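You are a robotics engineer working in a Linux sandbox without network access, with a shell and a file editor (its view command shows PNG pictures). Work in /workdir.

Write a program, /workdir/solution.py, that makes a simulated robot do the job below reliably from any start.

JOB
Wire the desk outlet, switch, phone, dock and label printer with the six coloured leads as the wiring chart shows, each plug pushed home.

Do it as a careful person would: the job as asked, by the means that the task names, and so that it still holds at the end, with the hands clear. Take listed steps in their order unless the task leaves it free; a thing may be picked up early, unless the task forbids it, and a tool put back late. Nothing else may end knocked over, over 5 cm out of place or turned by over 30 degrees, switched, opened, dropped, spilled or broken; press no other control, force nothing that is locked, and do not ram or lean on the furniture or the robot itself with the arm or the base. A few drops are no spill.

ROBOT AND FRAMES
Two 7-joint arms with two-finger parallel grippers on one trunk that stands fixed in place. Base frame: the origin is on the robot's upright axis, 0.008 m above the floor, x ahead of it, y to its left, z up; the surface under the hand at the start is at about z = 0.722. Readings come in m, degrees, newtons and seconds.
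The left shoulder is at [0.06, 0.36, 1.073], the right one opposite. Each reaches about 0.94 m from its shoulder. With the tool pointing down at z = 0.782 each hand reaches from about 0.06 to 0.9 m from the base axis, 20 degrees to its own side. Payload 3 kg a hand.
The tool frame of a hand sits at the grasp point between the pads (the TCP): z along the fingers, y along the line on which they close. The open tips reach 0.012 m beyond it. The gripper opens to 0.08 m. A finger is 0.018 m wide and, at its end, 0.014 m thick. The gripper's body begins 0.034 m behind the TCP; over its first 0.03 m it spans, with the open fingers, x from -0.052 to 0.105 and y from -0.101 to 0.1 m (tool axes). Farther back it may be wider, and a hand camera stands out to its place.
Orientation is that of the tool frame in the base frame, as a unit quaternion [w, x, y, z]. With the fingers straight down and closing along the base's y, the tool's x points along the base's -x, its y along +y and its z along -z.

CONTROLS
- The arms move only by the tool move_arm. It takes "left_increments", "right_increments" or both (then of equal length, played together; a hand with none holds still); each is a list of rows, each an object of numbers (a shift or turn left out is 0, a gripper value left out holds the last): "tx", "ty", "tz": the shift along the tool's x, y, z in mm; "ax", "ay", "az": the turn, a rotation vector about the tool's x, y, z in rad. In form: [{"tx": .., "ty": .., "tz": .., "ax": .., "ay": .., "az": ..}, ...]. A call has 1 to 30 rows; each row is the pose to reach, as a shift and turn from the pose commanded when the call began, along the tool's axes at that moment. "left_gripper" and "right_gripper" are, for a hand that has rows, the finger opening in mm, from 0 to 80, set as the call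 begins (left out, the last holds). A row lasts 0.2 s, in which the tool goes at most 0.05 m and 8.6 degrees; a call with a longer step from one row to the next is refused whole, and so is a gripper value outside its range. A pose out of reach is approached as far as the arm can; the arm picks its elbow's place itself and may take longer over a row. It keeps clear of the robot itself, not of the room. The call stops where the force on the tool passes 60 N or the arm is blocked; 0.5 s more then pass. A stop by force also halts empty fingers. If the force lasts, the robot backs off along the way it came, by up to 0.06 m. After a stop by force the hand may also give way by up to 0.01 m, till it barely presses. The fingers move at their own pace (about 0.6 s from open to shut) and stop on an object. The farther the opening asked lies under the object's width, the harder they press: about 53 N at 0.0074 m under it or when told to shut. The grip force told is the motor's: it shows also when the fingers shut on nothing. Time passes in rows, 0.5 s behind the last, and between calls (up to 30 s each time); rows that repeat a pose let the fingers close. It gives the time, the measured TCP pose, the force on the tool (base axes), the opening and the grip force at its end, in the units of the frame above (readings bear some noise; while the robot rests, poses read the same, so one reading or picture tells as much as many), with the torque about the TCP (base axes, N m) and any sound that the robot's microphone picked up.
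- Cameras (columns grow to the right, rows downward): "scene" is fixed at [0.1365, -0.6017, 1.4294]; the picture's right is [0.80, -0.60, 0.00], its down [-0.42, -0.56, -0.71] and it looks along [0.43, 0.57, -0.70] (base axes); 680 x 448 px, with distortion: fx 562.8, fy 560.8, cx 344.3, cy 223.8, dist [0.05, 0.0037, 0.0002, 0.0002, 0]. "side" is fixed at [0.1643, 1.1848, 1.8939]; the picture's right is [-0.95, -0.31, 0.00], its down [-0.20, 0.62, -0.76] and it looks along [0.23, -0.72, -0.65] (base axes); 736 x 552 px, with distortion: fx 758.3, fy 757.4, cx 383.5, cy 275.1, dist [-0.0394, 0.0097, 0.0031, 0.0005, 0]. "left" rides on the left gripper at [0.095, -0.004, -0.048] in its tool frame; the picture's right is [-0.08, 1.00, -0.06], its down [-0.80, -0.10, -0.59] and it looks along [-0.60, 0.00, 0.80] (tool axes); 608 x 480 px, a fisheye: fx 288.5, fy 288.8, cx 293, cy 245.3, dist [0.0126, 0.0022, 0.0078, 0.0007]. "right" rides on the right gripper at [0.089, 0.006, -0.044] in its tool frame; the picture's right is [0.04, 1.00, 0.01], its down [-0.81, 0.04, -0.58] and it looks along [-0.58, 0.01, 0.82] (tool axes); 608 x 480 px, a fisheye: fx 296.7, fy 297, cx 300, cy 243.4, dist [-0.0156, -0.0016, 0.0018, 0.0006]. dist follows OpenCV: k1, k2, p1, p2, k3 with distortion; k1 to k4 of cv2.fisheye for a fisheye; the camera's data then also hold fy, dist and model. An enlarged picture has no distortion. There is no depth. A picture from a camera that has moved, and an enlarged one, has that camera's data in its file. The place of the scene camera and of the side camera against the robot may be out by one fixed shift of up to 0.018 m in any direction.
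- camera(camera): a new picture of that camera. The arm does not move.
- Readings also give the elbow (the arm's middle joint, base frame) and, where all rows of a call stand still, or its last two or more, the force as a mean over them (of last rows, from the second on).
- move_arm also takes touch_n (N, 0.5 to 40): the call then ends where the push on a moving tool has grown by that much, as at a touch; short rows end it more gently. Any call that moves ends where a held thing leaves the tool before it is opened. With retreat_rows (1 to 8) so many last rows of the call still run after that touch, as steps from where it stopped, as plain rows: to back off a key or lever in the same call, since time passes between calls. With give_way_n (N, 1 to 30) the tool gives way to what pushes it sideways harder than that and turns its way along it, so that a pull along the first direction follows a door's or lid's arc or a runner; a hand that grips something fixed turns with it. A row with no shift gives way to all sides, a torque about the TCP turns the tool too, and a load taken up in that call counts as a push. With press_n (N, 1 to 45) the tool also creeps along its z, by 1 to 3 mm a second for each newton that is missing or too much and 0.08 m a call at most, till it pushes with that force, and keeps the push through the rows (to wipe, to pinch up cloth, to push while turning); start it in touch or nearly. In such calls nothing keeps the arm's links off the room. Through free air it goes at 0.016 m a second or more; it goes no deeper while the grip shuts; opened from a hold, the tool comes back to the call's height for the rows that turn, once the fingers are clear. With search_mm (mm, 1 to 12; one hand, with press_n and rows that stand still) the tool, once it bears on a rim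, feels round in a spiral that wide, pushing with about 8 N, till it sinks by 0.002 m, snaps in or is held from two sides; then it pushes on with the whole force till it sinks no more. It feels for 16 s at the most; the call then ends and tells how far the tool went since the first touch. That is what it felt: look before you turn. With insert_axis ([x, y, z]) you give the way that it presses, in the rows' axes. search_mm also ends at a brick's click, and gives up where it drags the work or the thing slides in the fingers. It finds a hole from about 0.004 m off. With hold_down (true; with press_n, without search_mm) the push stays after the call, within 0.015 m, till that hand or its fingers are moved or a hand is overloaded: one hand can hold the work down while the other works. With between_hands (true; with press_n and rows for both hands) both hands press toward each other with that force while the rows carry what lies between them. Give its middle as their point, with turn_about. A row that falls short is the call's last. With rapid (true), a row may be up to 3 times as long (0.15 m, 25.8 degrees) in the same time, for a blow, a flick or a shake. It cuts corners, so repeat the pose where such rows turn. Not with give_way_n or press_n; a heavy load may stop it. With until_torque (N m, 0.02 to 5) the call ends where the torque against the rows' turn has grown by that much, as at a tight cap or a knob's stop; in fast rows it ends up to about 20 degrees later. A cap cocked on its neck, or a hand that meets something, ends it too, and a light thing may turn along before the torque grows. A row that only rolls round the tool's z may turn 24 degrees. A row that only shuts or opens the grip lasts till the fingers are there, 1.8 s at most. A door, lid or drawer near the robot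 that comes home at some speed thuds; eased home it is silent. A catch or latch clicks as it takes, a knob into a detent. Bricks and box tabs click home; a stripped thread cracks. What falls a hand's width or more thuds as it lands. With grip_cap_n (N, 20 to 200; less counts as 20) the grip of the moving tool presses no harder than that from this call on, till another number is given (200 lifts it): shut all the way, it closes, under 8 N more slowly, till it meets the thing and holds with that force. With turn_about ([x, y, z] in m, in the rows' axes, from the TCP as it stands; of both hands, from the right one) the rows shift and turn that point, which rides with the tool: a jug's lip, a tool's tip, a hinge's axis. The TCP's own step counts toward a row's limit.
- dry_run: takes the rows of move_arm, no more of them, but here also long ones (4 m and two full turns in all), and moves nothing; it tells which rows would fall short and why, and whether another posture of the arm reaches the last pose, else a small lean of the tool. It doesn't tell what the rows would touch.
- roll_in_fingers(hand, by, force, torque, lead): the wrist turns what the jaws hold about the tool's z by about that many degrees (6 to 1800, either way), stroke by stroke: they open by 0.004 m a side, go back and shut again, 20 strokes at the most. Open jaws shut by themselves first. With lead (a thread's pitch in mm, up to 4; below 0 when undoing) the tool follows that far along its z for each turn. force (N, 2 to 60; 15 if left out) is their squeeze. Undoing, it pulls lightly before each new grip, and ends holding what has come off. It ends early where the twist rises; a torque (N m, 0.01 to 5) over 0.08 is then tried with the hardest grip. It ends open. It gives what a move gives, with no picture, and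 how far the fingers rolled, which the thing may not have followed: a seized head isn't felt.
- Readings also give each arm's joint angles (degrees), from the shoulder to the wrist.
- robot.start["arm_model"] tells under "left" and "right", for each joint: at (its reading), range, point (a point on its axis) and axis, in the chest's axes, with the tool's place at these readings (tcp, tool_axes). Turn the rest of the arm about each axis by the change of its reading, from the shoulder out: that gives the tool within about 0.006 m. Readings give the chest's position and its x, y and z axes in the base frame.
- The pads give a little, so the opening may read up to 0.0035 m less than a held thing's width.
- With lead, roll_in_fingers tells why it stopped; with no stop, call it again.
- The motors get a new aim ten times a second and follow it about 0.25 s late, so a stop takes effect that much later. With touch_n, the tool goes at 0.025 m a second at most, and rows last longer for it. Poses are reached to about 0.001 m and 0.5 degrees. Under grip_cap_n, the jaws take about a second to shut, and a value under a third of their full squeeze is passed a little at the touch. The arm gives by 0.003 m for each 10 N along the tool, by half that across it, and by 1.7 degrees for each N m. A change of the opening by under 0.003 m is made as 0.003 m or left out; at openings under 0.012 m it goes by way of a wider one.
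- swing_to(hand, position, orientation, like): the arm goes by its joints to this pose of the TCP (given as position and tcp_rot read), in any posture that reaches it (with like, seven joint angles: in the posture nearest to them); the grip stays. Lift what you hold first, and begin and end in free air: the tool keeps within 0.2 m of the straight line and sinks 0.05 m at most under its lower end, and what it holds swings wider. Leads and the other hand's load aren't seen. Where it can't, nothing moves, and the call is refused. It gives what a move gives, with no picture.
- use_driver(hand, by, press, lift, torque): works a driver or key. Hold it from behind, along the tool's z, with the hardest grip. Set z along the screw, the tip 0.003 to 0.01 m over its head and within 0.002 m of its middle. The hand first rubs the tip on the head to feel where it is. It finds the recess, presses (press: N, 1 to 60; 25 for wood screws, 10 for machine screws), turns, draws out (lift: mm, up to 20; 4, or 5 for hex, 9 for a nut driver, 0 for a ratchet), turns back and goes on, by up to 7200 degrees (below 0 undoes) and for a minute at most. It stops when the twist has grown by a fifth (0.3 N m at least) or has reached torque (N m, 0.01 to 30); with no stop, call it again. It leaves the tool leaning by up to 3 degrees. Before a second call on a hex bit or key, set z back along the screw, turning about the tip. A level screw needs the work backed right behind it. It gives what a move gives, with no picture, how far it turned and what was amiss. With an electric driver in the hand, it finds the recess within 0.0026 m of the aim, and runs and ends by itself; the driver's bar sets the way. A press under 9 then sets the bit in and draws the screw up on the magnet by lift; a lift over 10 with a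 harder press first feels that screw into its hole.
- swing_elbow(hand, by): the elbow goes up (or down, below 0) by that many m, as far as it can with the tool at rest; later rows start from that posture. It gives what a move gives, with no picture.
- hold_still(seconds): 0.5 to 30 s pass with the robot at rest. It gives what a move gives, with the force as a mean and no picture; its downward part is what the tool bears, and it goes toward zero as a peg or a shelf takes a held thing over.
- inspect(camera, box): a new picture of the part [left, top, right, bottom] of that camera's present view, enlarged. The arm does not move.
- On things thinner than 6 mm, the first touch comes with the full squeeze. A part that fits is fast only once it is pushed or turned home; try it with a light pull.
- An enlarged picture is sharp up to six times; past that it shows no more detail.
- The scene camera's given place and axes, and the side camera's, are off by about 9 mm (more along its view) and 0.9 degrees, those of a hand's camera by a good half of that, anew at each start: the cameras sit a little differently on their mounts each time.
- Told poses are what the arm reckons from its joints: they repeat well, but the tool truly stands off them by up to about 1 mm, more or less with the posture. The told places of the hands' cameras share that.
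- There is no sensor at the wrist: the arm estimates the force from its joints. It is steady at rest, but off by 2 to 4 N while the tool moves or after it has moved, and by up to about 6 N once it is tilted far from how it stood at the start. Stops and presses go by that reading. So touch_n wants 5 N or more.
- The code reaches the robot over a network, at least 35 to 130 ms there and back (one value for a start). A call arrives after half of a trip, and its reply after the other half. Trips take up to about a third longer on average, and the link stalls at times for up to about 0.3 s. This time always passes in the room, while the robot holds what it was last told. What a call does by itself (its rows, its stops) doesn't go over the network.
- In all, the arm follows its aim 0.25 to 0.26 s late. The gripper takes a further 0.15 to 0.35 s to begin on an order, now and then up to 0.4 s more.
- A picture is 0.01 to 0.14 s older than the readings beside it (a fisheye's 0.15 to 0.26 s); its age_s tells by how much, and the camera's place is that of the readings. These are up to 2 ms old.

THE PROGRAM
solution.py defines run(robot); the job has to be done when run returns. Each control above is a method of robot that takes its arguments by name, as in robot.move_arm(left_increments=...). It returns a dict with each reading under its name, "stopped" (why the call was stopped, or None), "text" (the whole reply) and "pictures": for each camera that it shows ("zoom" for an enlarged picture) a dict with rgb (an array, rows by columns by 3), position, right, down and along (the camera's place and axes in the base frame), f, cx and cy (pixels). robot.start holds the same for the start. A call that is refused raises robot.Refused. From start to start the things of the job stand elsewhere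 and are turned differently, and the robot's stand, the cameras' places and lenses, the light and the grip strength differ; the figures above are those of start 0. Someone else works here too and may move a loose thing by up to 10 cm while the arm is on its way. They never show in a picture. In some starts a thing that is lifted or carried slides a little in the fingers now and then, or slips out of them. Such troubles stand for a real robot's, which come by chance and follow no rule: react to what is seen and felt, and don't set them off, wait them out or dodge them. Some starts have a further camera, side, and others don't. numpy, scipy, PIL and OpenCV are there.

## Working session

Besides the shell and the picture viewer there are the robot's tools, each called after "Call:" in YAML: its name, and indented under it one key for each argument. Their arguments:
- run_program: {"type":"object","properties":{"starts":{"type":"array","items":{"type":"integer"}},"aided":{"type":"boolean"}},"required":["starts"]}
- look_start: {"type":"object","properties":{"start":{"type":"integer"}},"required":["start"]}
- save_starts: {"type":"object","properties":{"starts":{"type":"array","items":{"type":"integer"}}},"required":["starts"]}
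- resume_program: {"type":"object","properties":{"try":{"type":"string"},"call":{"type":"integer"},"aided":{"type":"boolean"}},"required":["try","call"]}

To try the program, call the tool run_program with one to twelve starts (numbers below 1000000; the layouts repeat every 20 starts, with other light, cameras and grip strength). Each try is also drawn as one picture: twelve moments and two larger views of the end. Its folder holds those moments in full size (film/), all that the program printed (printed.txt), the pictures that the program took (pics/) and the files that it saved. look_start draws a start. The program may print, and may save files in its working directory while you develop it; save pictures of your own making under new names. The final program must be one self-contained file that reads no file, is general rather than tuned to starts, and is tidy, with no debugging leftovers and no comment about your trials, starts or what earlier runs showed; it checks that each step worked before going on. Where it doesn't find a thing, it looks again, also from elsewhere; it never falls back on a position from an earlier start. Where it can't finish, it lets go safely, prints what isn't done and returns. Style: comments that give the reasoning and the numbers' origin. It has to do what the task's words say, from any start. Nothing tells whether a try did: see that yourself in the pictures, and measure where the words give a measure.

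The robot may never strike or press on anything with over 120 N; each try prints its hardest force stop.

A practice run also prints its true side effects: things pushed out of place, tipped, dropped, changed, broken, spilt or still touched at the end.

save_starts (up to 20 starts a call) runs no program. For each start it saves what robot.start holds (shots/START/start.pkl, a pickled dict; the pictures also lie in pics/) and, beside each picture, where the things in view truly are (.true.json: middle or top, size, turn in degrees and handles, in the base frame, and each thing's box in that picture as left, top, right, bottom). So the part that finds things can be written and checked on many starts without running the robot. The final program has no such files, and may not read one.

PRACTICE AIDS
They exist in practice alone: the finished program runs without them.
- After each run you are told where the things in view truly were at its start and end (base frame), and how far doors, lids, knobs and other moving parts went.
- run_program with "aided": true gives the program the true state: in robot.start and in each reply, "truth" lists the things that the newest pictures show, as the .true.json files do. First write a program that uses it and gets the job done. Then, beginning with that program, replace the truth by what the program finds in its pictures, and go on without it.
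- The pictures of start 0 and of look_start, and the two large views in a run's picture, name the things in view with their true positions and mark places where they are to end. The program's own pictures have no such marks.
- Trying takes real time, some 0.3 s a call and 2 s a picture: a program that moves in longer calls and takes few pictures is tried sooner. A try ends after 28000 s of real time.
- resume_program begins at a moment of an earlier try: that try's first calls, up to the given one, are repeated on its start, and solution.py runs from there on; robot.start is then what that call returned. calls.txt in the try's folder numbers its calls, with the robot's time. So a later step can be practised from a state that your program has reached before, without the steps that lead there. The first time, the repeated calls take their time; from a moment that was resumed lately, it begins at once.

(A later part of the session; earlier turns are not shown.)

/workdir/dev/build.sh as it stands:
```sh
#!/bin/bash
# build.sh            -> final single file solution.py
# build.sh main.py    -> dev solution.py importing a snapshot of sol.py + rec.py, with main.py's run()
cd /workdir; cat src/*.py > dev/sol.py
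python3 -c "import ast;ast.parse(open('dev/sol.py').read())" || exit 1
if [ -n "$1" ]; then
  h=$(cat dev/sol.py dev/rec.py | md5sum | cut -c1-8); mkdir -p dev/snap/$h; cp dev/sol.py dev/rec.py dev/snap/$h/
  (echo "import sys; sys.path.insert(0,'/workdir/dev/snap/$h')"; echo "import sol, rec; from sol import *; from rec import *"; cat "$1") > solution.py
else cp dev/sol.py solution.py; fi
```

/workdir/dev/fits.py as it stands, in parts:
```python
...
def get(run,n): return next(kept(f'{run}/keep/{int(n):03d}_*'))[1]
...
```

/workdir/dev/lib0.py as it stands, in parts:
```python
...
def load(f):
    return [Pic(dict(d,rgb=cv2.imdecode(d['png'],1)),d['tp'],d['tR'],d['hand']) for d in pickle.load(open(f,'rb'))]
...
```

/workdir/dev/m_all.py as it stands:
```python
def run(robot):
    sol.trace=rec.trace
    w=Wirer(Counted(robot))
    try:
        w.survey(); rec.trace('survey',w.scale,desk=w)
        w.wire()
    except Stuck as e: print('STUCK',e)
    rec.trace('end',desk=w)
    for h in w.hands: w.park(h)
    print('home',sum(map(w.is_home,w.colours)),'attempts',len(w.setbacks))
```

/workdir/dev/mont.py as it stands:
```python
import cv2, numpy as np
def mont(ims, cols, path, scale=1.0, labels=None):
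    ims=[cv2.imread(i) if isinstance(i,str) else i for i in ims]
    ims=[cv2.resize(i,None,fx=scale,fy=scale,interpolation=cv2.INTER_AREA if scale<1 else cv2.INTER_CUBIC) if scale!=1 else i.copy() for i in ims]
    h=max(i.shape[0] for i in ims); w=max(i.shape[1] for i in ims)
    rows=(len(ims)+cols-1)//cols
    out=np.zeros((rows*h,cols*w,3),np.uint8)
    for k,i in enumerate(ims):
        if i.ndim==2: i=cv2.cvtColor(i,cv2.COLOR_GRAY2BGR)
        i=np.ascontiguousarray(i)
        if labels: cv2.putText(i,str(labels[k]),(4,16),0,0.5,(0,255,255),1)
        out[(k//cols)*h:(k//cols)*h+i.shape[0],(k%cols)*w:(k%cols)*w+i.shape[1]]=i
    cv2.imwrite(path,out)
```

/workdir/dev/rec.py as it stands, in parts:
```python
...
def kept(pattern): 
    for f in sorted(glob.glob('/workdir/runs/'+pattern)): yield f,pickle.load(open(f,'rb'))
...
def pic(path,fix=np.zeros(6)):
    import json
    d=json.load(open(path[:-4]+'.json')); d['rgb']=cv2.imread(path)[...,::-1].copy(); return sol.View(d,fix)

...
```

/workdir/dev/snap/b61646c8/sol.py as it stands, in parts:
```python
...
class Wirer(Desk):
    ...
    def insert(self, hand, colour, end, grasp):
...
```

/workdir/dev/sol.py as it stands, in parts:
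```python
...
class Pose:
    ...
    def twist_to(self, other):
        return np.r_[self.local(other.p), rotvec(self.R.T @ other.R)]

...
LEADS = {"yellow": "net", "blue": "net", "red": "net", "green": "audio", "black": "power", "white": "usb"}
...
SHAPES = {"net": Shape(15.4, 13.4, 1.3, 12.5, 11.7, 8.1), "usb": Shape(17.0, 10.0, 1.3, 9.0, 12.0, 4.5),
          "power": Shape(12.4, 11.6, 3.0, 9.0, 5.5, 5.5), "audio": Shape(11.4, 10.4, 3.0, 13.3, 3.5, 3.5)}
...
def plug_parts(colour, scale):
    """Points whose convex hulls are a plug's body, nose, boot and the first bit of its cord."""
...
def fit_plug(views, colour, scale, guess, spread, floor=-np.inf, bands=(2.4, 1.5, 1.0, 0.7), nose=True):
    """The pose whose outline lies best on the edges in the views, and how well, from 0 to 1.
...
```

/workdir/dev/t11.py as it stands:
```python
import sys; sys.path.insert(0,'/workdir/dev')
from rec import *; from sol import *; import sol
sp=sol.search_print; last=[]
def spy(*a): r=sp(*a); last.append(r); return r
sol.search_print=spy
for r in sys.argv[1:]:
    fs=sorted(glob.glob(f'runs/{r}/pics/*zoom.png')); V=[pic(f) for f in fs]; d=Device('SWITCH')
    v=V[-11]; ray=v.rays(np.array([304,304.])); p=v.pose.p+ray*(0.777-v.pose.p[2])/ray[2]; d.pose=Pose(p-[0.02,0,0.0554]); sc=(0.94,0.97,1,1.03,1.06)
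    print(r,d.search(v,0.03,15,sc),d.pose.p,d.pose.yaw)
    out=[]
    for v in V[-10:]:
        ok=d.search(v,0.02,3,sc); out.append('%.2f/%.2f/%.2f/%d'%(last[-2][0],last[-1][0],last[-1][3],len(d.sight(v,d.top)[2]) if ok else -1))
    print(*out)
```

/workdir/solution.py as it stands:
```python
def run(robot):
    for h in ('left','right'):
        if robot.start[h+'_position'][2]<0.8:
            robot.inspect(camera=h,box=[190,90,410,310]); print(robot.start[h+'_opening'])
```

```bash
cd /workdir && dev/build.sh dev/m_all.py; python3 dev/t11.py 012_start13 012_start15 012_start16 2>&1 | tail -8; python3 - <<'E' 2>&1 | tail -30
import json,glob,numpy as np
for s in range(20):
    names={}
    for f in glob.glob(f'shots/{s}/pics/*.true.json'):
        for t in json.load(open(f))['things']:
            if 'plug' not in t['name'] and 'lead' not in t['name']: names[t['name']]=t.get('centre') or t.get('top')
    pl=np.array([t['centre'] for f in glob.glob(f'shots/{s}/pics/*.true.json') for t in json.load(open(f))['things'] if 'plug' in t['name']])
    print(s,names,pl.min(0),pl.max(0))
E
```

```text
012_start13 True [0.6374 0.0707 0.7216] -0.5
0.79/0.72/1.06/0 0.67/0.58/1.06/0 0.74/0.66/1.06/0 0.69/0.59/1.06/0 0.72/0.63/1.06/0 0.83/0.76/1.06/1 0.52/0.43/1.06/-1 0.47/0.38/1.06/-1 0.48/0.39/1.06/-1 0.52/0.43/1.06/-1
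012_start15 True [0.6619 0.2324 0.7216] 15.000000000000002
0.81/0.75/1.06/2 0.70/0.59/1.06/0 0.73/0.64/1.06/0 0.69/0.60/1.06/0 0.74/0.67/1.06/0 0.86/0.77/1.06/2 0.53/0.44/1.06/-1 0.46/0.37/1.06/-1 0.46/0.38/1.06/-1 0.48/0.39/1.06/-1
012_start16 True [ 0.7608 -0.0755  0.7216] -13.999999999999998
0.90/0.86/1.03/5 0.83/0.79/1.00/5 0.90/0.87/1.03/5 0.89/0.88/1.03/5 0.89/0.89/1.03/5 0.90/0.89/1.03/5 0.86/0.85/1.03/5 0.91/0.92/1.03/5 0.88/0.90/1.03/5 0.87/0.88/1.03/5
0 {} [ 0.429 -0.344  0.727] [0.577 0.298 0.729]
1 {} [ 0.321 -0.22   0.733] [0.528 0.409 0.734]
2 {} [ 0.616 -0.367  0.742] [0.733 0.316 0.743]
3 {} [ 0.513 -0.5    0.728] [0.72  0.208 0.729]
4 {} [ 0.475 -0.39   0.728] [0.6   0.257 0.73 ]
5 {} [ 0.378 -0.158  0.729] [0.57  0.453 0.731]
6 {} [ 0.576 -0.29   0.726] [0.667 0.391 0.727]
7 {} [ 0.592 -0.439  0.726] [0.748 0.274 0.728]
8 {} [ 0.621 -0.316  0.741] [0.73  0.275 0.744]
9 {} [ 0.453 -0.203  0.726] [0.545 0.349 0.728]
10 {} [ 0.596 -0.406  0.734] [0.716 0.214 0.736]
11 {} [ 0.488 -0.424  0.728] [0.632 0.283 0.729]
12 {} [ 0.515 -0.366  0.739] [0.636 0.229 0.741]
13 {} [ 0.441 -0.37   0.731] [0.563 0.259 0.733]
14 {} [ 0.475 -0.311  0.742] [0.62  0.342 0.743]
15 {} [ 0.488 -0.303  0.735] [0.744 0.413 0.737]
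16 {} [ 0.53  -0.541  0.729] [0.739 0.123 0.732]
17 {} [ 0.459 -0.243  0.728] [0.606 0.361 0.73 ]
18 {} [ 0.435 -0.253  0.74 ] [0.566 0.373 0.741]
19 {} [ 0.483 -0.196  0.728] [0.689 0.341 0.729]
```

```bash
cd /workdir && cat dev/fits.py dev/t7.py; tail -12 runs/012_start14/log.txt | cut -c1-200; tail -5 runs/012_start18/log.txt | cut -c1-200
```

```text
import sys; sys.path.insert(0,'/workdir/dev')
from rec import *; from sol import *; from mont import mont
def get(run,n): return next(kept(f'{run}/keep/{int(n):03d}_*'))[1]
if __name__=='__main__':
    size,cols,crop=int(sys.argv[1]),int(sys.argv[2]),float(sys.argv[3]); ims=[]
    for a in sys.argv[4:]:
        if 'start' in a: run=a; continue
        d=get(run,a); p=d['plugs'][0]
        ims.append(draw_fit(d['views'][0],p.colour,d['desk'].scale,p.pose,crop,size,f'{run[9:]}#{a} {p.score:.2f}'))
    mont(ims,cols,'/workdir/v/a.png')
import sys; sys.path.insert(0,'/workdir/dev')
from rec import *; from sol import *; from mont import mont
from fits import get
BGR=dict(yellow=(0,255,255),blue=(255,200,0),red=(80,80,255),green=(0,255,0),black=(255,0,255),white=(0,140,255))
def show_study(d,redo=True,size=330):
    desk=d['desk']; views=d['views']; middle=np.r_[d['point'][:2],desk.level+7*MM]
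    plugs,cords=d['plugs'],d['cords']
    if redo:
        plugs=find_plugs(views,Sheet.level(middle,desk.row.yaw,0.19,0.19,1.25*MM),LEADS,desk.scale,desk.level)
        cords=carve_cords(views,Sheet.level(middle,desk.row.yaw,0.13,0.13,MM),plugs,desk.scale,desk.level)
        so=desk.solids(); cords={c:p[so.depth_of(p+2*MM*UP)<-3*MM] for c,p in cords.items()}
    sh=Sheet.level(middle,desk.row.yaw,0.13,0.13,0.13/size)
    im=views[0].flatten(sh)[...,::-1]; im=np.clip(im*130/np.median(im),0,255).astype(np.uint8).copy(); hm=np.zeros_like(im)
    allp=[]
    for c,P in cords.items():
        for u in np.unique(sh.uv(P).astype(int),axis=0): im[np.clip(u[1],0,size-1),np.clip(u[0],0,size-1)]=BGR[c]
    P=np.concatenate(list(cords.values())); P=P[np.argsort(P[:,2])]
    lut=cv2.applyColorMap(np.arange(256,dtype=np.uint8)[None],cv2.COLORMAP_JET)[0]
    for p in P: cv2.circle(hm,sh.uv(p).astype(int),1,lut[int(np.clip((p[2]-desk.level)/0.045*255,0,255))].tolist(),-1)
    for p in plugs:
        for part in plug_points(p,desk.scale): cv2.polylines(hm,[cv2.convexHull(sh.uv(part).astype(np.int32))],True,(255,255,255))
        cv2.putText(hm,'%.2f'%p.score,sh.uv(p.pose.p).astype(int)-[14,0],0,0.4,(255,255,255))
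    return np.hstack([im,hm])
if __name__=='__main__':
    ims=[]
    for a in sys.argv[2:]:
        if 'start' in a: run=a; continue
        ims.append(show_study(get(run,a),sys.argv[1]=='1',300))
    mont(ims,3,'/workdir/v/a.png')
1016|1869s study #179 
1016|1869s RESULT white ('DOCK', 2) False 
1016|1869s CHOSE white ('DOCK', 2) 35.21 
1022|1885s study #180 
1022|1885s RESULT white ('DOCK', 2) False 
1022|1885s CHOSE white ('DOCK', 2) 35.29 
1028|1898s study #181 
1028|1898s RESULT white ('DOCK', 2) False 
1028|1898s CHOSE white ('DOCK', 2) 35.47 
1034|1912s study #182 
1034|1912s RESULT white ('DOCK', 2) False 
1034|1912s end #183
654|1222s pushed #115
661|1229s measure PHONE right [3.0 -177.0 -0.9] 0.03 0 0.82 [-0.3 -0.1 1.1] 2 0.78 [-0.4 0.1 1.6] 1 0.78 [-0.2 0.2 1.1] #116
661|1229s RESULT red ('PHONE', 2) True 
668|1237s scan #117 
668|1237s end #118
```

```bash
cd /workdir && grep scan runs/012_start14/log.txt | tail -2 | cut -c1-200; cat > dev/t12.py <<'E'
import sys; sys.path.insert(0,'/workdir/dev')
from rec import *; from sol import *; from mont import mont
from fits import get
ims=[]
size=int(sys.argv[1]); cols=int(sys.argv[2])
for a in sys.argv[3:]:
    if 'start' in a: run=a; continue
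    n,*k=a.split('.'); V=get(run,n)['views']
    for v in ([V[int(i)] for i in k] or V):
        im=cv2.resize(v.rgb[::-1,::-1,::-1].copy(),(size,size),interpolation=cv2.INTER_AREA); im=np.clip(im*(140/np.median(im)),0,255).astype(np.uint8); cv2.putText(im,f'{run[9:]}#{a}',(2,12),0,0.42,(0,255,255),1); ims.append(im)
mont(ims,cols,'/workdir/v/a.png')
E
python3 dev/t12.py 500 3 012_start14 143 012_start18 117 2>&1 | tail
```

```text
764|1372s scan #136 whi0.63[-78,-291,7] whi0.50[-12,-132,7] whi0.48[-13,-176,7]
799|1452s scan #143 whi0.50[-13,-175,7] whi0.49[-17,23,7] whi0.48[-54,-586,7]
```

View /workdir/v/a.png

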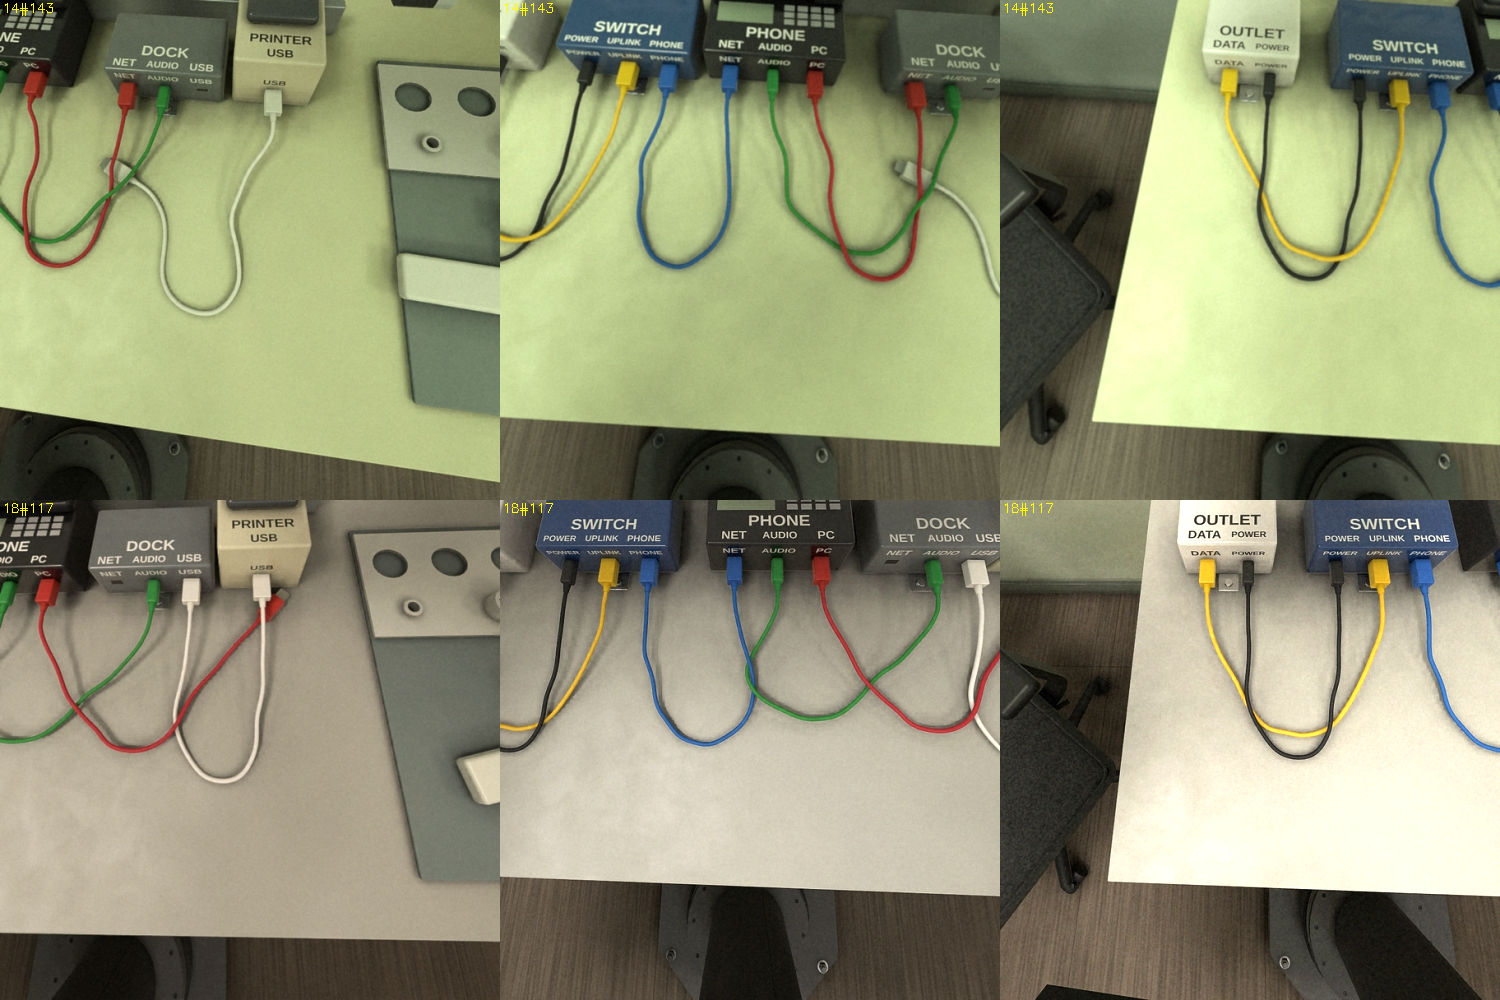

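```bash
cd /workdir && for r in 012_start12 012_start14 012_start17 012_start18 012_start19; do awk -v r=$r '/CHOSE/{c=$3} c=="white" && ($2=="gripped"||$2=="held"||$2=="fits"||$2=="hover"||$2=="plan"){print r,$0}' runs/$r/log.txt | cut -c10-150 | grep -v plan; done; python3 dev/fits.py 370 4 0.028 012_start18 68 81 012_start19 16 24 2>&1 | tail
```

```text
12 275|465s hover 0.58 [-0.4 -0.3 0.2] #41
12 277|468s gripped 15.50 16.52 [0.4 0.8 1.0] 
12 281|488s fits 0.54 [0.4 0.3 -0.9 -1.7 -0.3 -0.1] 0.62 [3.1 0.2 -1.7 -1.7 -4.7 0.1] 
12 281|488s held 0.54 #42
12 316|550s hover 0.67 [-0.1 0.0 0.2] #49
12 318|553s gripped 15.80 16.52 [-1.0 -0.2 1.7] 
12 321|568s fits 0.57 [-0.6 -0.2 0.0 -1.2 -2.2 0.1] 0.67 [3.7 -0.1 -2.4 -1.5 -6.0 0.1] 
12 321|568s held 0.57 #50
14 126|163s hover 0.55 [-0.6 0.3 0.4] #11
14 128|166s gripped 24.70 16.86 [0.6 0.6 1.5] 
14 523|942s hover 0.55 [-0.7 -0.3 0.6] #90
14 525|945s gripped 25.10 16.86 [0.5 0.5 1.1] 
14 737|1314s hover 0.62 [-0.3 0.1 0.4] #132
14 739|1321s gripped 16.00 16.86 [1.2 1.6 -0.4] 
14 742|1336s fits 0.47 [0.1 -0.4 1.3 0.1 0.2 0.1] 0.47 [0.2 -0.4 -0.4 -0.1 -8.6 -0.0] 
14 742|1336s held 0.47 #133
14 780|1399s hover 0.44 [-0.3 -0.5 0.1] #141
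14 782|1409s gripped 16.00 16.86 [6.5 -3.7 8.3] 
17 286|472s hover 0.46 [-0.4 0.4 0.4] #41
17 288|475s gripped 15.70 16.73 [0.3 0.5 0.6] 
17 292|493s fits 0.54 [-0.7 0.6 0.4 -0.1 -0.2 -0.2] 0.71 [-2.2 0.6 -1.6 -1.1 9.2 -0.1] 
17 292|493s held 0.71 #42
17 327|584s hover 0.56 [0.4 0.3 0.4] #48
17 329|587s gripped 15.70 16.73 [0.3 0.9 1.4] 
17 332|603s fits 0.68 [-0.3 0.4 0.2 -0.0 -2.0 -0.1] 0.68 [-0.5 0.5 0.2 -0.2 -2.2 -0.0] 
17 332|603s held 0.68 #49
17 395|706s hover 0.70 [-0.6 0.7 0.5] #60
17 397|708s gripped 15.70 16.73 [0.2 0.3 0.8] 
17 400|719s fits 0.64 [-1.1 0.7 1.2 -4.9 -0.8 -0.1] 0.70 [-2.4 0.8 -0.2 -4.5 8.1 0.0] 
17 400|719s held 0.64 #61
18 398|697s hover 0.60 [-1.2 0.0 0.1] #67
18 400|700s gripped 16.10 17.29 [-2.0 -1.7 -2.2] 
18 403|714s fits 0.55 [-0.7 0.3 -0.1 2.0 -0.2 -0.2] 0.63 [-2.0 0.3 -0.1 1.7 -1.3 -0.2] 
18 403|714s held 0.55 #68
18 442|781s gripped 3.20 5.00 [-0.9 -1.4 0.3] 
18 466|839s hover 0.69 [-2.1 -0.0 -0.1] #80
18 468|845s gripped 16.30 17.29 [-0.1 0.3 -1.7] 
18 471|860s fits 0.74 [-0.8 0.2 0.0 -0.2 -0.3 -0.3] 0.78 [-1.9 0.3 0.0 -0.4 -1.1 -0.3] 
18 471|860s held 0.74 #81
19 164|195s hover 0.50 [-1.6 0.5 0.1] #15
19 166|198s gripped 16.30 17.28 [-3.4 1.1 0.4] 
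19 169|214s fits 0.51 [-1.0 -0.5 -0.5 -2.6 0.3 0.3] 0.69 [-2.1 -0.5 -0.0 -2.6 -1.1 0.1] 
19 169|214s held 0.69 #16
19 208|305s hover 0.61 [-0.6 0.0 0.2] #23
19 210|308s gripped 16.30 17.28 [-0.2 1.8 -2.7] 
19 213|323s fits 0.73 [-0.9 -0.3 0.5 0.1 -1.8 0.2] 0.79 [-1.8 -0.4 0.9 -0.0 -1.1 0.1] 
19 213|323s held 0.73 #24
19 252|415s hover 0.72 [1.0 0.2 1.0] #31
19 254|418s gripped 16.30 17.28 [-1.2 1.3 -0.9] 
```

View /workdir/v/a.png

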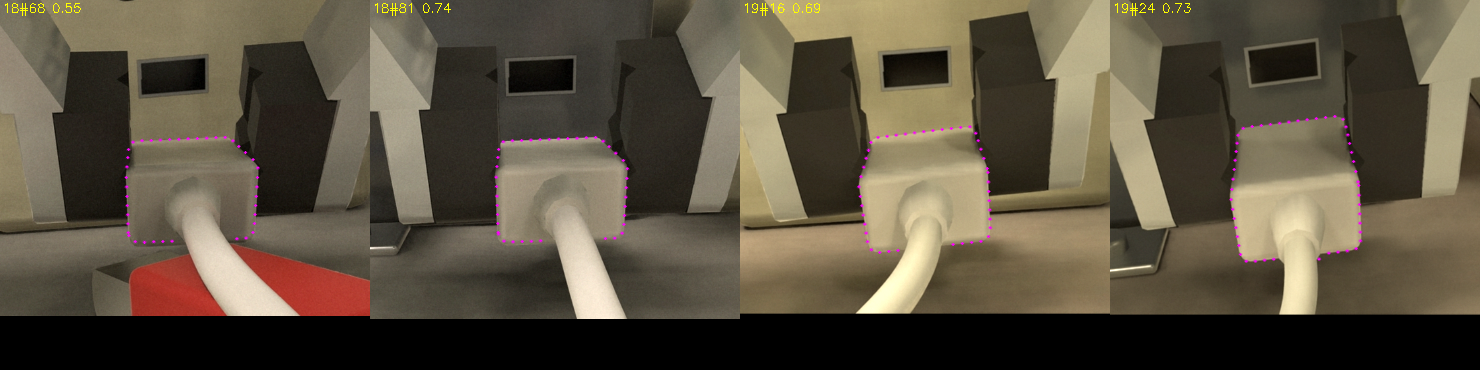

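```bash
cd /workdir && cat > dev/t13.py <<'E'
import sys; sys.path.insert(0,'/workdir/dev')
from rec import *; from sol import *; import sol
cv2.setNumThreads(1)
kind=sys.argv[1]; D=[d for f,d in kept('012_*/keep/*_held.pkl') if LEADS[d['plugs'][0].colour]==kind][:12]
base=SHAPES[kind]
for dw,dh,dc in eval(sys.argv[2]):
    SHAPES[kind]=base._replace(width=base.width+dw,height=base.height+dh,corner=base.corner+dc); plug_parts.cache_clear()
    R=[fit_plug(d['views'],d['plugs'][0].colour,d['desk'].scale,d['tool']@d['held'],(0.3,1,1,5,0.5,0.3),bands=(1.0,0.6,0.35,0.25)) for d in D]
    T=np.array([(d['tool']@d['held']).twist_to(r[1])*np.repeat([1000,57.3],3) for d,r in zip(D,R)])
    print(kind,np.round(SHAPES[kind][:3],1),'%.3f'%np.mean([r[0] for r in R]),np.round([r[0] for r in R],2),np.round(np.median(T,0),1),flush=True)
E
export OMP_NUM_THREADS=1; time (python3 dev/t13.py usb '[(w,h,0) for w in (0,0.3) for h in (0,0.3,0.6,0.9)]' 2>&1 | tail & python3 dev/t13.py power '[(0,0,0),(0.3,0,0),(-0.3,0,0),(0,0.4,0),(0,-0.4,0),(0,0,0.7),(0,0,-0.7),(0,0,-1.4)]' 2>&1 | tail; wait)
```

```text
usb [17.  10.   1.3] 0.596 [0.54 0.57 0.47 0.54 0.68 0.64 0.55 0.74 0.51 0.73] [-0.7  0.2  0.1 -0.1 -0.3 -0.1]
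usb [17.  10.3  1.3] 0.583 [0.52 0.57 0.4  0.33 0.69 0.64 0.59 0.73 0.61 0.74] [-0.5  0.2 -0.1 -0.7 -0.7 -0. ]
usb [17.  10.6  1.3] 0.610 [0.51 0.58 0.47 0.63 0.68 0.61 0.56 0.74 0.6  0.72] [-0.6  0.2 -0.1 -0.2 -0.3 -0. ]
usb [17.  10.9  1.3] 0.590 [0.5  0.58 0.46 0.6  0.67 0.58 0.53 0.7  0.59 0.71] [-0.3  0.1 -0.2 -0.1  0.3  0. ]
usb [17.3 10.   1.3] 0.608 [0.51 0.45 0.42 0.62 0.64 0.69 0.58 0.76 0.64 0.77] [-0.1  0.2 -0.  -0.6 -0.4 -0. ]
usb [17.3 10.3  1.3] 0.620 [0.5  0.55 0.37 0.62 0.65 0.69 0.64 0.77 0.64 0.78] [-0.1  0.1 -0.2 -0.6 -0.9 -0. ]
usb [17.3 10.6  1.3] 0.636 [0.49 0.56 0.44 0.69 0.66 0.69 0.61 0.77 0.69 0.76] [-0.   0.2 -0.2 -0.3 -0.4 -0. ]
usb [17.3 10.9  1.3] 0.615 [0.49 0.56 0.42 0.66 0.64 0.64 0.6  0.75 0.65 0.75] [ 0.1  0.1 -0.2 -0.2  0.1 -0. ]
power [12.4 11.6  3. ] 0.502 [0.49 0.5  0.54 0.54 0.38 0.59 0.51 0.48 0.47 0.51] [ 0.  -0.1  0.5 -1.6  0.2  0. ]
power [12.7 11.6  3. ] 0.484 [0.47 0.51 0.5  0.54 0.4  0.53 0.44 0.44 0.48 0.53] [ 0.1 -0.   0.3 -0.1  0.   0.1]
power [12.1 11.6  3. ] 0.505 [0.46 0.49 0.53 0.52 0.41 0.58 0.52 0.57 0.48 0.48] [ 0.3 -0.1  0.3  0.   0.1 -0.2]
power [12.4 12.   3. ] 0.502 [0.54 0.51 0.54 0.53 0.39 0.57 0.51 0.46 0.44 0.52] [ 0.1 -0.1  0.3  1.2  0.5 -0. ]
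power [12.4 11.2  3. ] 0.492 [0.5  0.49 0.53 0.5  0.43 0.56 0.48 0.47 0.48 0.49] [-0.  -0.1  0.5 -0.6 -0.1 -0.1]
power [12.4 11.6  3.7] 0.468 [0.46 0.47 0.48 0.47 0.44 0.53 0.46 0.47 0.47 0.45] [-0.2 -0.2  0.5 -0.9 -0.2 -0.2]
power [12.4 11.6  2.3] 0.461 [0.51 0.49 0.44 0.52 0.39 0.48 0.4  0.43 0.44 0.5 ] [ 0.1  0.   0.9 -0.8 -0.1  0. ]
power [12.4 11.6  1.6] 0.416 [0.42 0.39 0.4  0.44 0.36 0.45 0.41 0.45 0.4  0.43] [ 0.2  0.2 -0.  -0.9 -0.   0.1]
real	0m22.909s
user	0m42.262s
sys	0m0.490s
```

```bash
cd /workdir && for r in 013_start19 014_start19 015_start12 016_start18; do echo == $r; ls runs/$r; grep -v '\[\]$' runs/$r/moves.txt 2>/dev/null | cut -c1-520 | head -6; done; grep -h -o 'joints allow[^"]*' runs/01[3-6]*/calls.txt | head -2; head -c 1200 runs/016_start18/printed.txt
```

```text
== 013_start19
calls.txt
film
film.png
keep
log.txt
moves.txt
pics
printed.txt
solution.py
541 left 11 {'left_gripper': 80.0} [0.7036, 0.1007, 0.8732] [1.0, 0.4, 0.4] 0.0798 0.0 [56.7, 45.5, -40.9, 95.5, 36.9, 47.8, -10.5] ["left joints allow a turn about the tool's z of: [250.0, -140.0]"]
543 left 11 {'left_gripper': 80.0} [0.7128, 0.0732, 0.8727] [0.8, 1.6, 1.7] 0.0798 0.0 [62.0, 54.4, -49.3, 86.7, 41.3, 56.5, 41.7] ["left joints allow a turn about the tool's z of: [290.0, -80.0]"]
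545 left 5 {'left_gripper': 77.0} [0.7168, 0.0919, 0.8592] [-0.2, 0.7, 2.0] 0.0768 0.2 [63.1, 50.8, -45.6, 97.1, 39.4, 37.4, 15.8] ["left joints allow a turn about the tool's z of: [270.0, -110.0]"]
546 left 20 {'touch_n': 10} [0.717, 0.0928, 0.777] [0.6, 1.2, 1.7] 0.0768 0.0 [58.8, 59.0, -39.7, 93.7, 44.0, 31.7, 14.4] ["left joints allow a turn about the tool's z of: [280.0, -110.0]"]
547 left 10 {'touch_n': 15} [0.7262, 0.0946, 0.7771] [-1.5, 0.9, 1.3] 0.0768 0.2 [57.1, 59.8, -39.4, 91.2, 43.1, 33.4, 14.3] ["left joints allow a turn about the tool's z of: [280.0, -110.0]", "stopped in row 8 (left hand): the force on the tool changed by as much as was asked; the commanded pose now lies on the row's line, as far along as the tool got"]
548 left 1 {} [0.7163, 0.0927, 0.7779] [1.0, 1.0, 1.7] 0.0768 0.0 [58.7, 58.6, -39.4, 94.0, 43.4, 31.4, 14.3] ["left joints allow a turn about the tool's z of: [280.0, -110.0]"]
== 014_start19
calls.txt
film
film.png
printed.txt
solution.py
== 015_start12
calls.txt
film
film.png
pics
printed.txt
solution.py
== 016_start18
calls.txt
film
film.png
pics
printed.txt
solution.py
0.0214
```

```bash
cd /workdir && sed -e 's/"[a-z]* joints allow[^"]*",\? \?//' runs/013_start19/moves.txt | grep -v '\[\]$' | grep -v 'changed by as much' | cut -c1-480 | head; python3 - <<'E'
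import re,numpy as np
for l in open('/workdir/runs/013_start19/moves.txt'):
    B=re.findall(r'\[[^\[\]]*\]',l)
    print(l.split()[0],l.split()[1],B[0],np.rint(eval(B[2])).astype(int).tolist())
E
```

```text
598 left 5 {'press_n': 20, 'search_mm': 4} [0.713, 0.0914, 0.7616] [0.1, -0.4, 1.2] 0.0106 46.8 [62.2, 66.5, -48.2, 87.8, 56.2, 45.9, 9.5] ['the left tool went since the first touch: [0.0083, 0.0017, 0.0008]', 'stopped in row 5 (left hand): it sank and bears again, or is held from two sides; the commanded pose is now the measured one']
603 left 5 {'press_n': 44, 'search_mm': 4} [0.7142, 0.0931, 0.7616] [-1.6, 1.1, 2.4] 0.0106 46.9 [60.5, 65.3, -46.4, 87.4, 53.6, 45.8, 9.5] ['the left tool went since the first touch: [0.0004, 0.0019, 0.0]', 'stopped in row 5 (left hand): it sank and bears again, or is held from two sides; the commanded pose is now the measured one']
541 left [0.7036, 0.1007, 0.8732] [57, 46, -41, 96, 37, 48, -10]
543 left [0.7128, 0.0732, 0.8727] [62, 54, -49, 87, 41, 56, 42]
545 left [0.7168, 0.0919, 0.8592] [63, 51, -46, 97, 39, 37, 16]
546 left [0.717, 0.0928, 0.777] [59, 59, -40, 94, 44, 32, 14]
547 left [0.7262, 0.0946, 0.7771] [57, 60, -39, 91, 43, 33, 14]
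548 left [0.7163, 0.0927, 0.7779] [59, 59, -39, 94, 43, 31, 14]
549 left [0.7166, 0.0924, 0.8585] [62, 50, -45, 97, 38, 37, 16]
550 left [0.7045, 0.1016, 0.873] [55, 44, -39, 96, 35, 47, -10]
552 left [0.7137, 0.0741, 0.8728] [61, 53, -47, 87, 39, 56, 42]
554 left [0.36, 0.4407, 1.0002] [127, 48, -140, 164, 33, 61, -41]
555 right [0.7811, -0.194, 0.8715] [0, 46, 17, 82, -19, 50, 35]
557 right [0.7827, -0.2171, 0.8713] [-11, 48, 29, 83, -24, 50, -15]
559 right [0.786, -0.2087, 0.8588] [-6, 45, 21, 92, -25, 32, 13]
560 right [0.7865, -0.2081, 0.7917] [-5, 52, 19, 89, -28, 27, 15]
561 right [0.7951, -0.2061, 0.7898] [-4, 54, 19, 86, -27, 30, 14]
562 right [0.7856, -0.2079, 0.7894] [-5, 53, 19, 89, -28, 28, 15]
563 right [0.7857, -0.208, 0.8579] [-7, 45, 22, 91, -25, 33, 13]
564 right [0.7808, -0.1931, 0.8718] [1, 46, 16, 82, -18, 50, 35]
566 right [0.7829, -0.2172, 0.8716] [-11, 48, 29, 83, -24, 50, -15]
568 right [0.6986, -0.1733, 0.9944] [-4, 35, 27, 82, -14, 79, 11]
570 right [0.3597, -0.439, 0.9997] [-24, -40, 10, 166, 9, 54, -22]
571 left [0.6317, 0.0913, 0.9973] [71, 41, -62, 93, 41, 82, 13]
573 left [0.5701, 0.3642, 0.9971] [75, 27, -82, 120, 29, 72, -10]
575 left [0.7036, 0.0999, 0.873] [63, 51, -50, 95, 47, 52, -15]
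577 left [0.7128, 0.073, 0.8733] [66, 59, -56, 86, 49, 60, 38]
579 left [0.575, 0.1867, 0.8791] [75, 28, -56, 130, 42, 36, -48]
581 left [0.6631, 0.169, 0.8976] [60, 47, -55, 96, 44, 73, 4]
583 left [0.5966, 0.1181, 0.8793] [87, 50, -68, 115, 53, 55, 55]
585 left [0.6162, 0.155, 0.8588] [82, 55, -68, 113, 60, 59, 78]
586 left [0.6162, 0.155, 0.7792] [76, 61, -59, 111, 66, 53, 76]
588 left [0.6163, 0.1562, 0.739] [74, 65, -55, 109, 70, 51, 74]
589 left [0.6162, 0.1561, 0.739] [74, 65, -55, 108, 70, 51, 75]
590 left [0.6319, 0.1202, 0.7836] [76, 62, -58, 106, 63, 52, 64]
591 left [0.6838, 0.0838, 0.7795] [68, 62, -50, 95, 56, 45, 9]
592 left [0.683, 0.0834, 0.7574] [66, 64, -48, 94, 57, 43, 8]
594 left [0.6951, 0.0874, 0.7596] [65, 65, -48, 92, 58, 44, 8]
595 left [0.6993, 0.0882, 0.7604] [65, 65, -48, 91, 58, 44, 8]
596 left [0.7021, 0.0892, 0.7603] [64, 66, -48, 91, 58, 44, 9]
597 left [0.7048, 0.0896, 0.7606] [64, 66, -48, 90, 58, 44, 9]
598 left [0.713, 0.0914, 0.7616] [62, 66, -48, 88, 56, 46, 10]
599 left [0.713, 0.0914, 0.7616] [62, 66, -48, 88, 56, 46, 10]
600 left [0.7131, 0.0913, 0.7617] [62, 66, -48, 87, 56, 46, 10]
601 left [0.7131, 0.0913, 0.7617] [62, 66, -48, 87, 56, 46, 10]
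602 left [0.7139, 0.0914, 0.7617] [62, 66, -48, 87, 55, 47, 10]
603 left [0.7142, 0.0931, 0.7616] [60, 65, -46, 87, 54, 46, 10]
605 left [0.7149, 0.0931, 0.761] [60, 66, -46, 87, 54, 46, 10]
606 left [0.7097, 0.0918, 0.8055] [63, 60, -49, 91, 51, 48, 10]
607 left [0.7099, 0.092, 0.8588] [66, 56, -53, 92, 48, 53, 11]
608 left [0.7038, 0.0996, 0.8729] [62, 50, -49, 95, 45, 51, -14]
610 left [0.7131, 0.0729, 0.8724] [66, 59, -56, 86, 49, 60, 38]
612 left [0.5705, 0.3649, 0.9966] [74, 24, -80, 120, 27, 71, -8]
614 left [0.6321, 0.0915, 0.9969] [70, 40, -61, 93, 40, 81, 14]
616 left [0.3601, 0.44, 1.0] [128, 48, -140, 164, 33, 61, -41]
617 right [0.6983, -0.1723, 0.9939] [-4, 35, 27, 82, -14, 79, 11]
619 right [0.3596, -0.4399, 0.9991] [-25, -40, 11, 166, 9, 54, -22]
620 left [0.7035, 0.1017, 0.8721] [60, 48, -46, 95, 42, 50, -13]
622 left [0.7133, 0.0748, 0.8724] [65, 58, -55, 86, 47, 59, 39]
624 left [0.6824, 0.1201, 0.8996] [60, 40, -45, 102, 39, 49, -39]
626 left [0.7547, 0.0981, 0.9204] [46, 59, -46, 63, 42, 80, 16]
628 left [0.7034, 0.0511, 0.8994] [68, 58, -58, 83, 46, 65, 67]
630 left [0.713, 0.0924, 0.8586] [63, 54, -50, 92, 46, 49, 12]
631 left [0.7133, 0.0925, 0.7996] [60, 59, -45, 91, 48, 45, 12]
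633 left [0.7181, 0.0937, 0.7596] [58, 64, -43, 87, 51, 43, 11]
634 left [0.7181, 0.0939, 0.7597] [58, 64, -43, 88, 51, 43, 11]
635 left [0.7181, 0.094, 0.7597] [58, 64, -43, 88, 51, 43, 11]
636 left [0.7181, 0.094, 0.7597] [58, 64, -43, 88, 50, 43, 11]
637 left [0.7205, 0.0946, 0.7599] [58, 64, -43, 87, 50, 43, 11]
639 left [0.7212, 0.0953, 0.7587] [58, 64, -43, 87, 50, 42, 11]
640 left [0.7153, 0.0934, 0.8034] [60, 59, -45, 91, 48, 44, 12]
641 left [0.7148, 0.0931, 0.8589] [63, 54, -49, 92, 45, 49, 12]
642 left [0.7038, 0.1017, 0.8727] [59, 48, -45, 95, 41, 50, -12]
644 left [0.7128, 0.0743, 0.872] [64, 57, -54, 86, 46, 59, 39]
```

```bash
cd /workdir && python3 - <<'E' 2>&1 | tail
import sys; sys.path.insert(0,'dev')
import cv2,glob,numpy as np
from mont import mont
import rec
ims=[]
for s in range(20):
    v=rec.pic(glob.glob(f'shots/{s}/pics/*right.png')[0]); im=v.rgb[...,::-1].copy()
    ims.append(cv2.resize(im[::-1,::-1],(300,237),interpolation=cv2.INTER_AREA))
mont(ims,5,'v/a.png')
E
```

```text
(no output)
```

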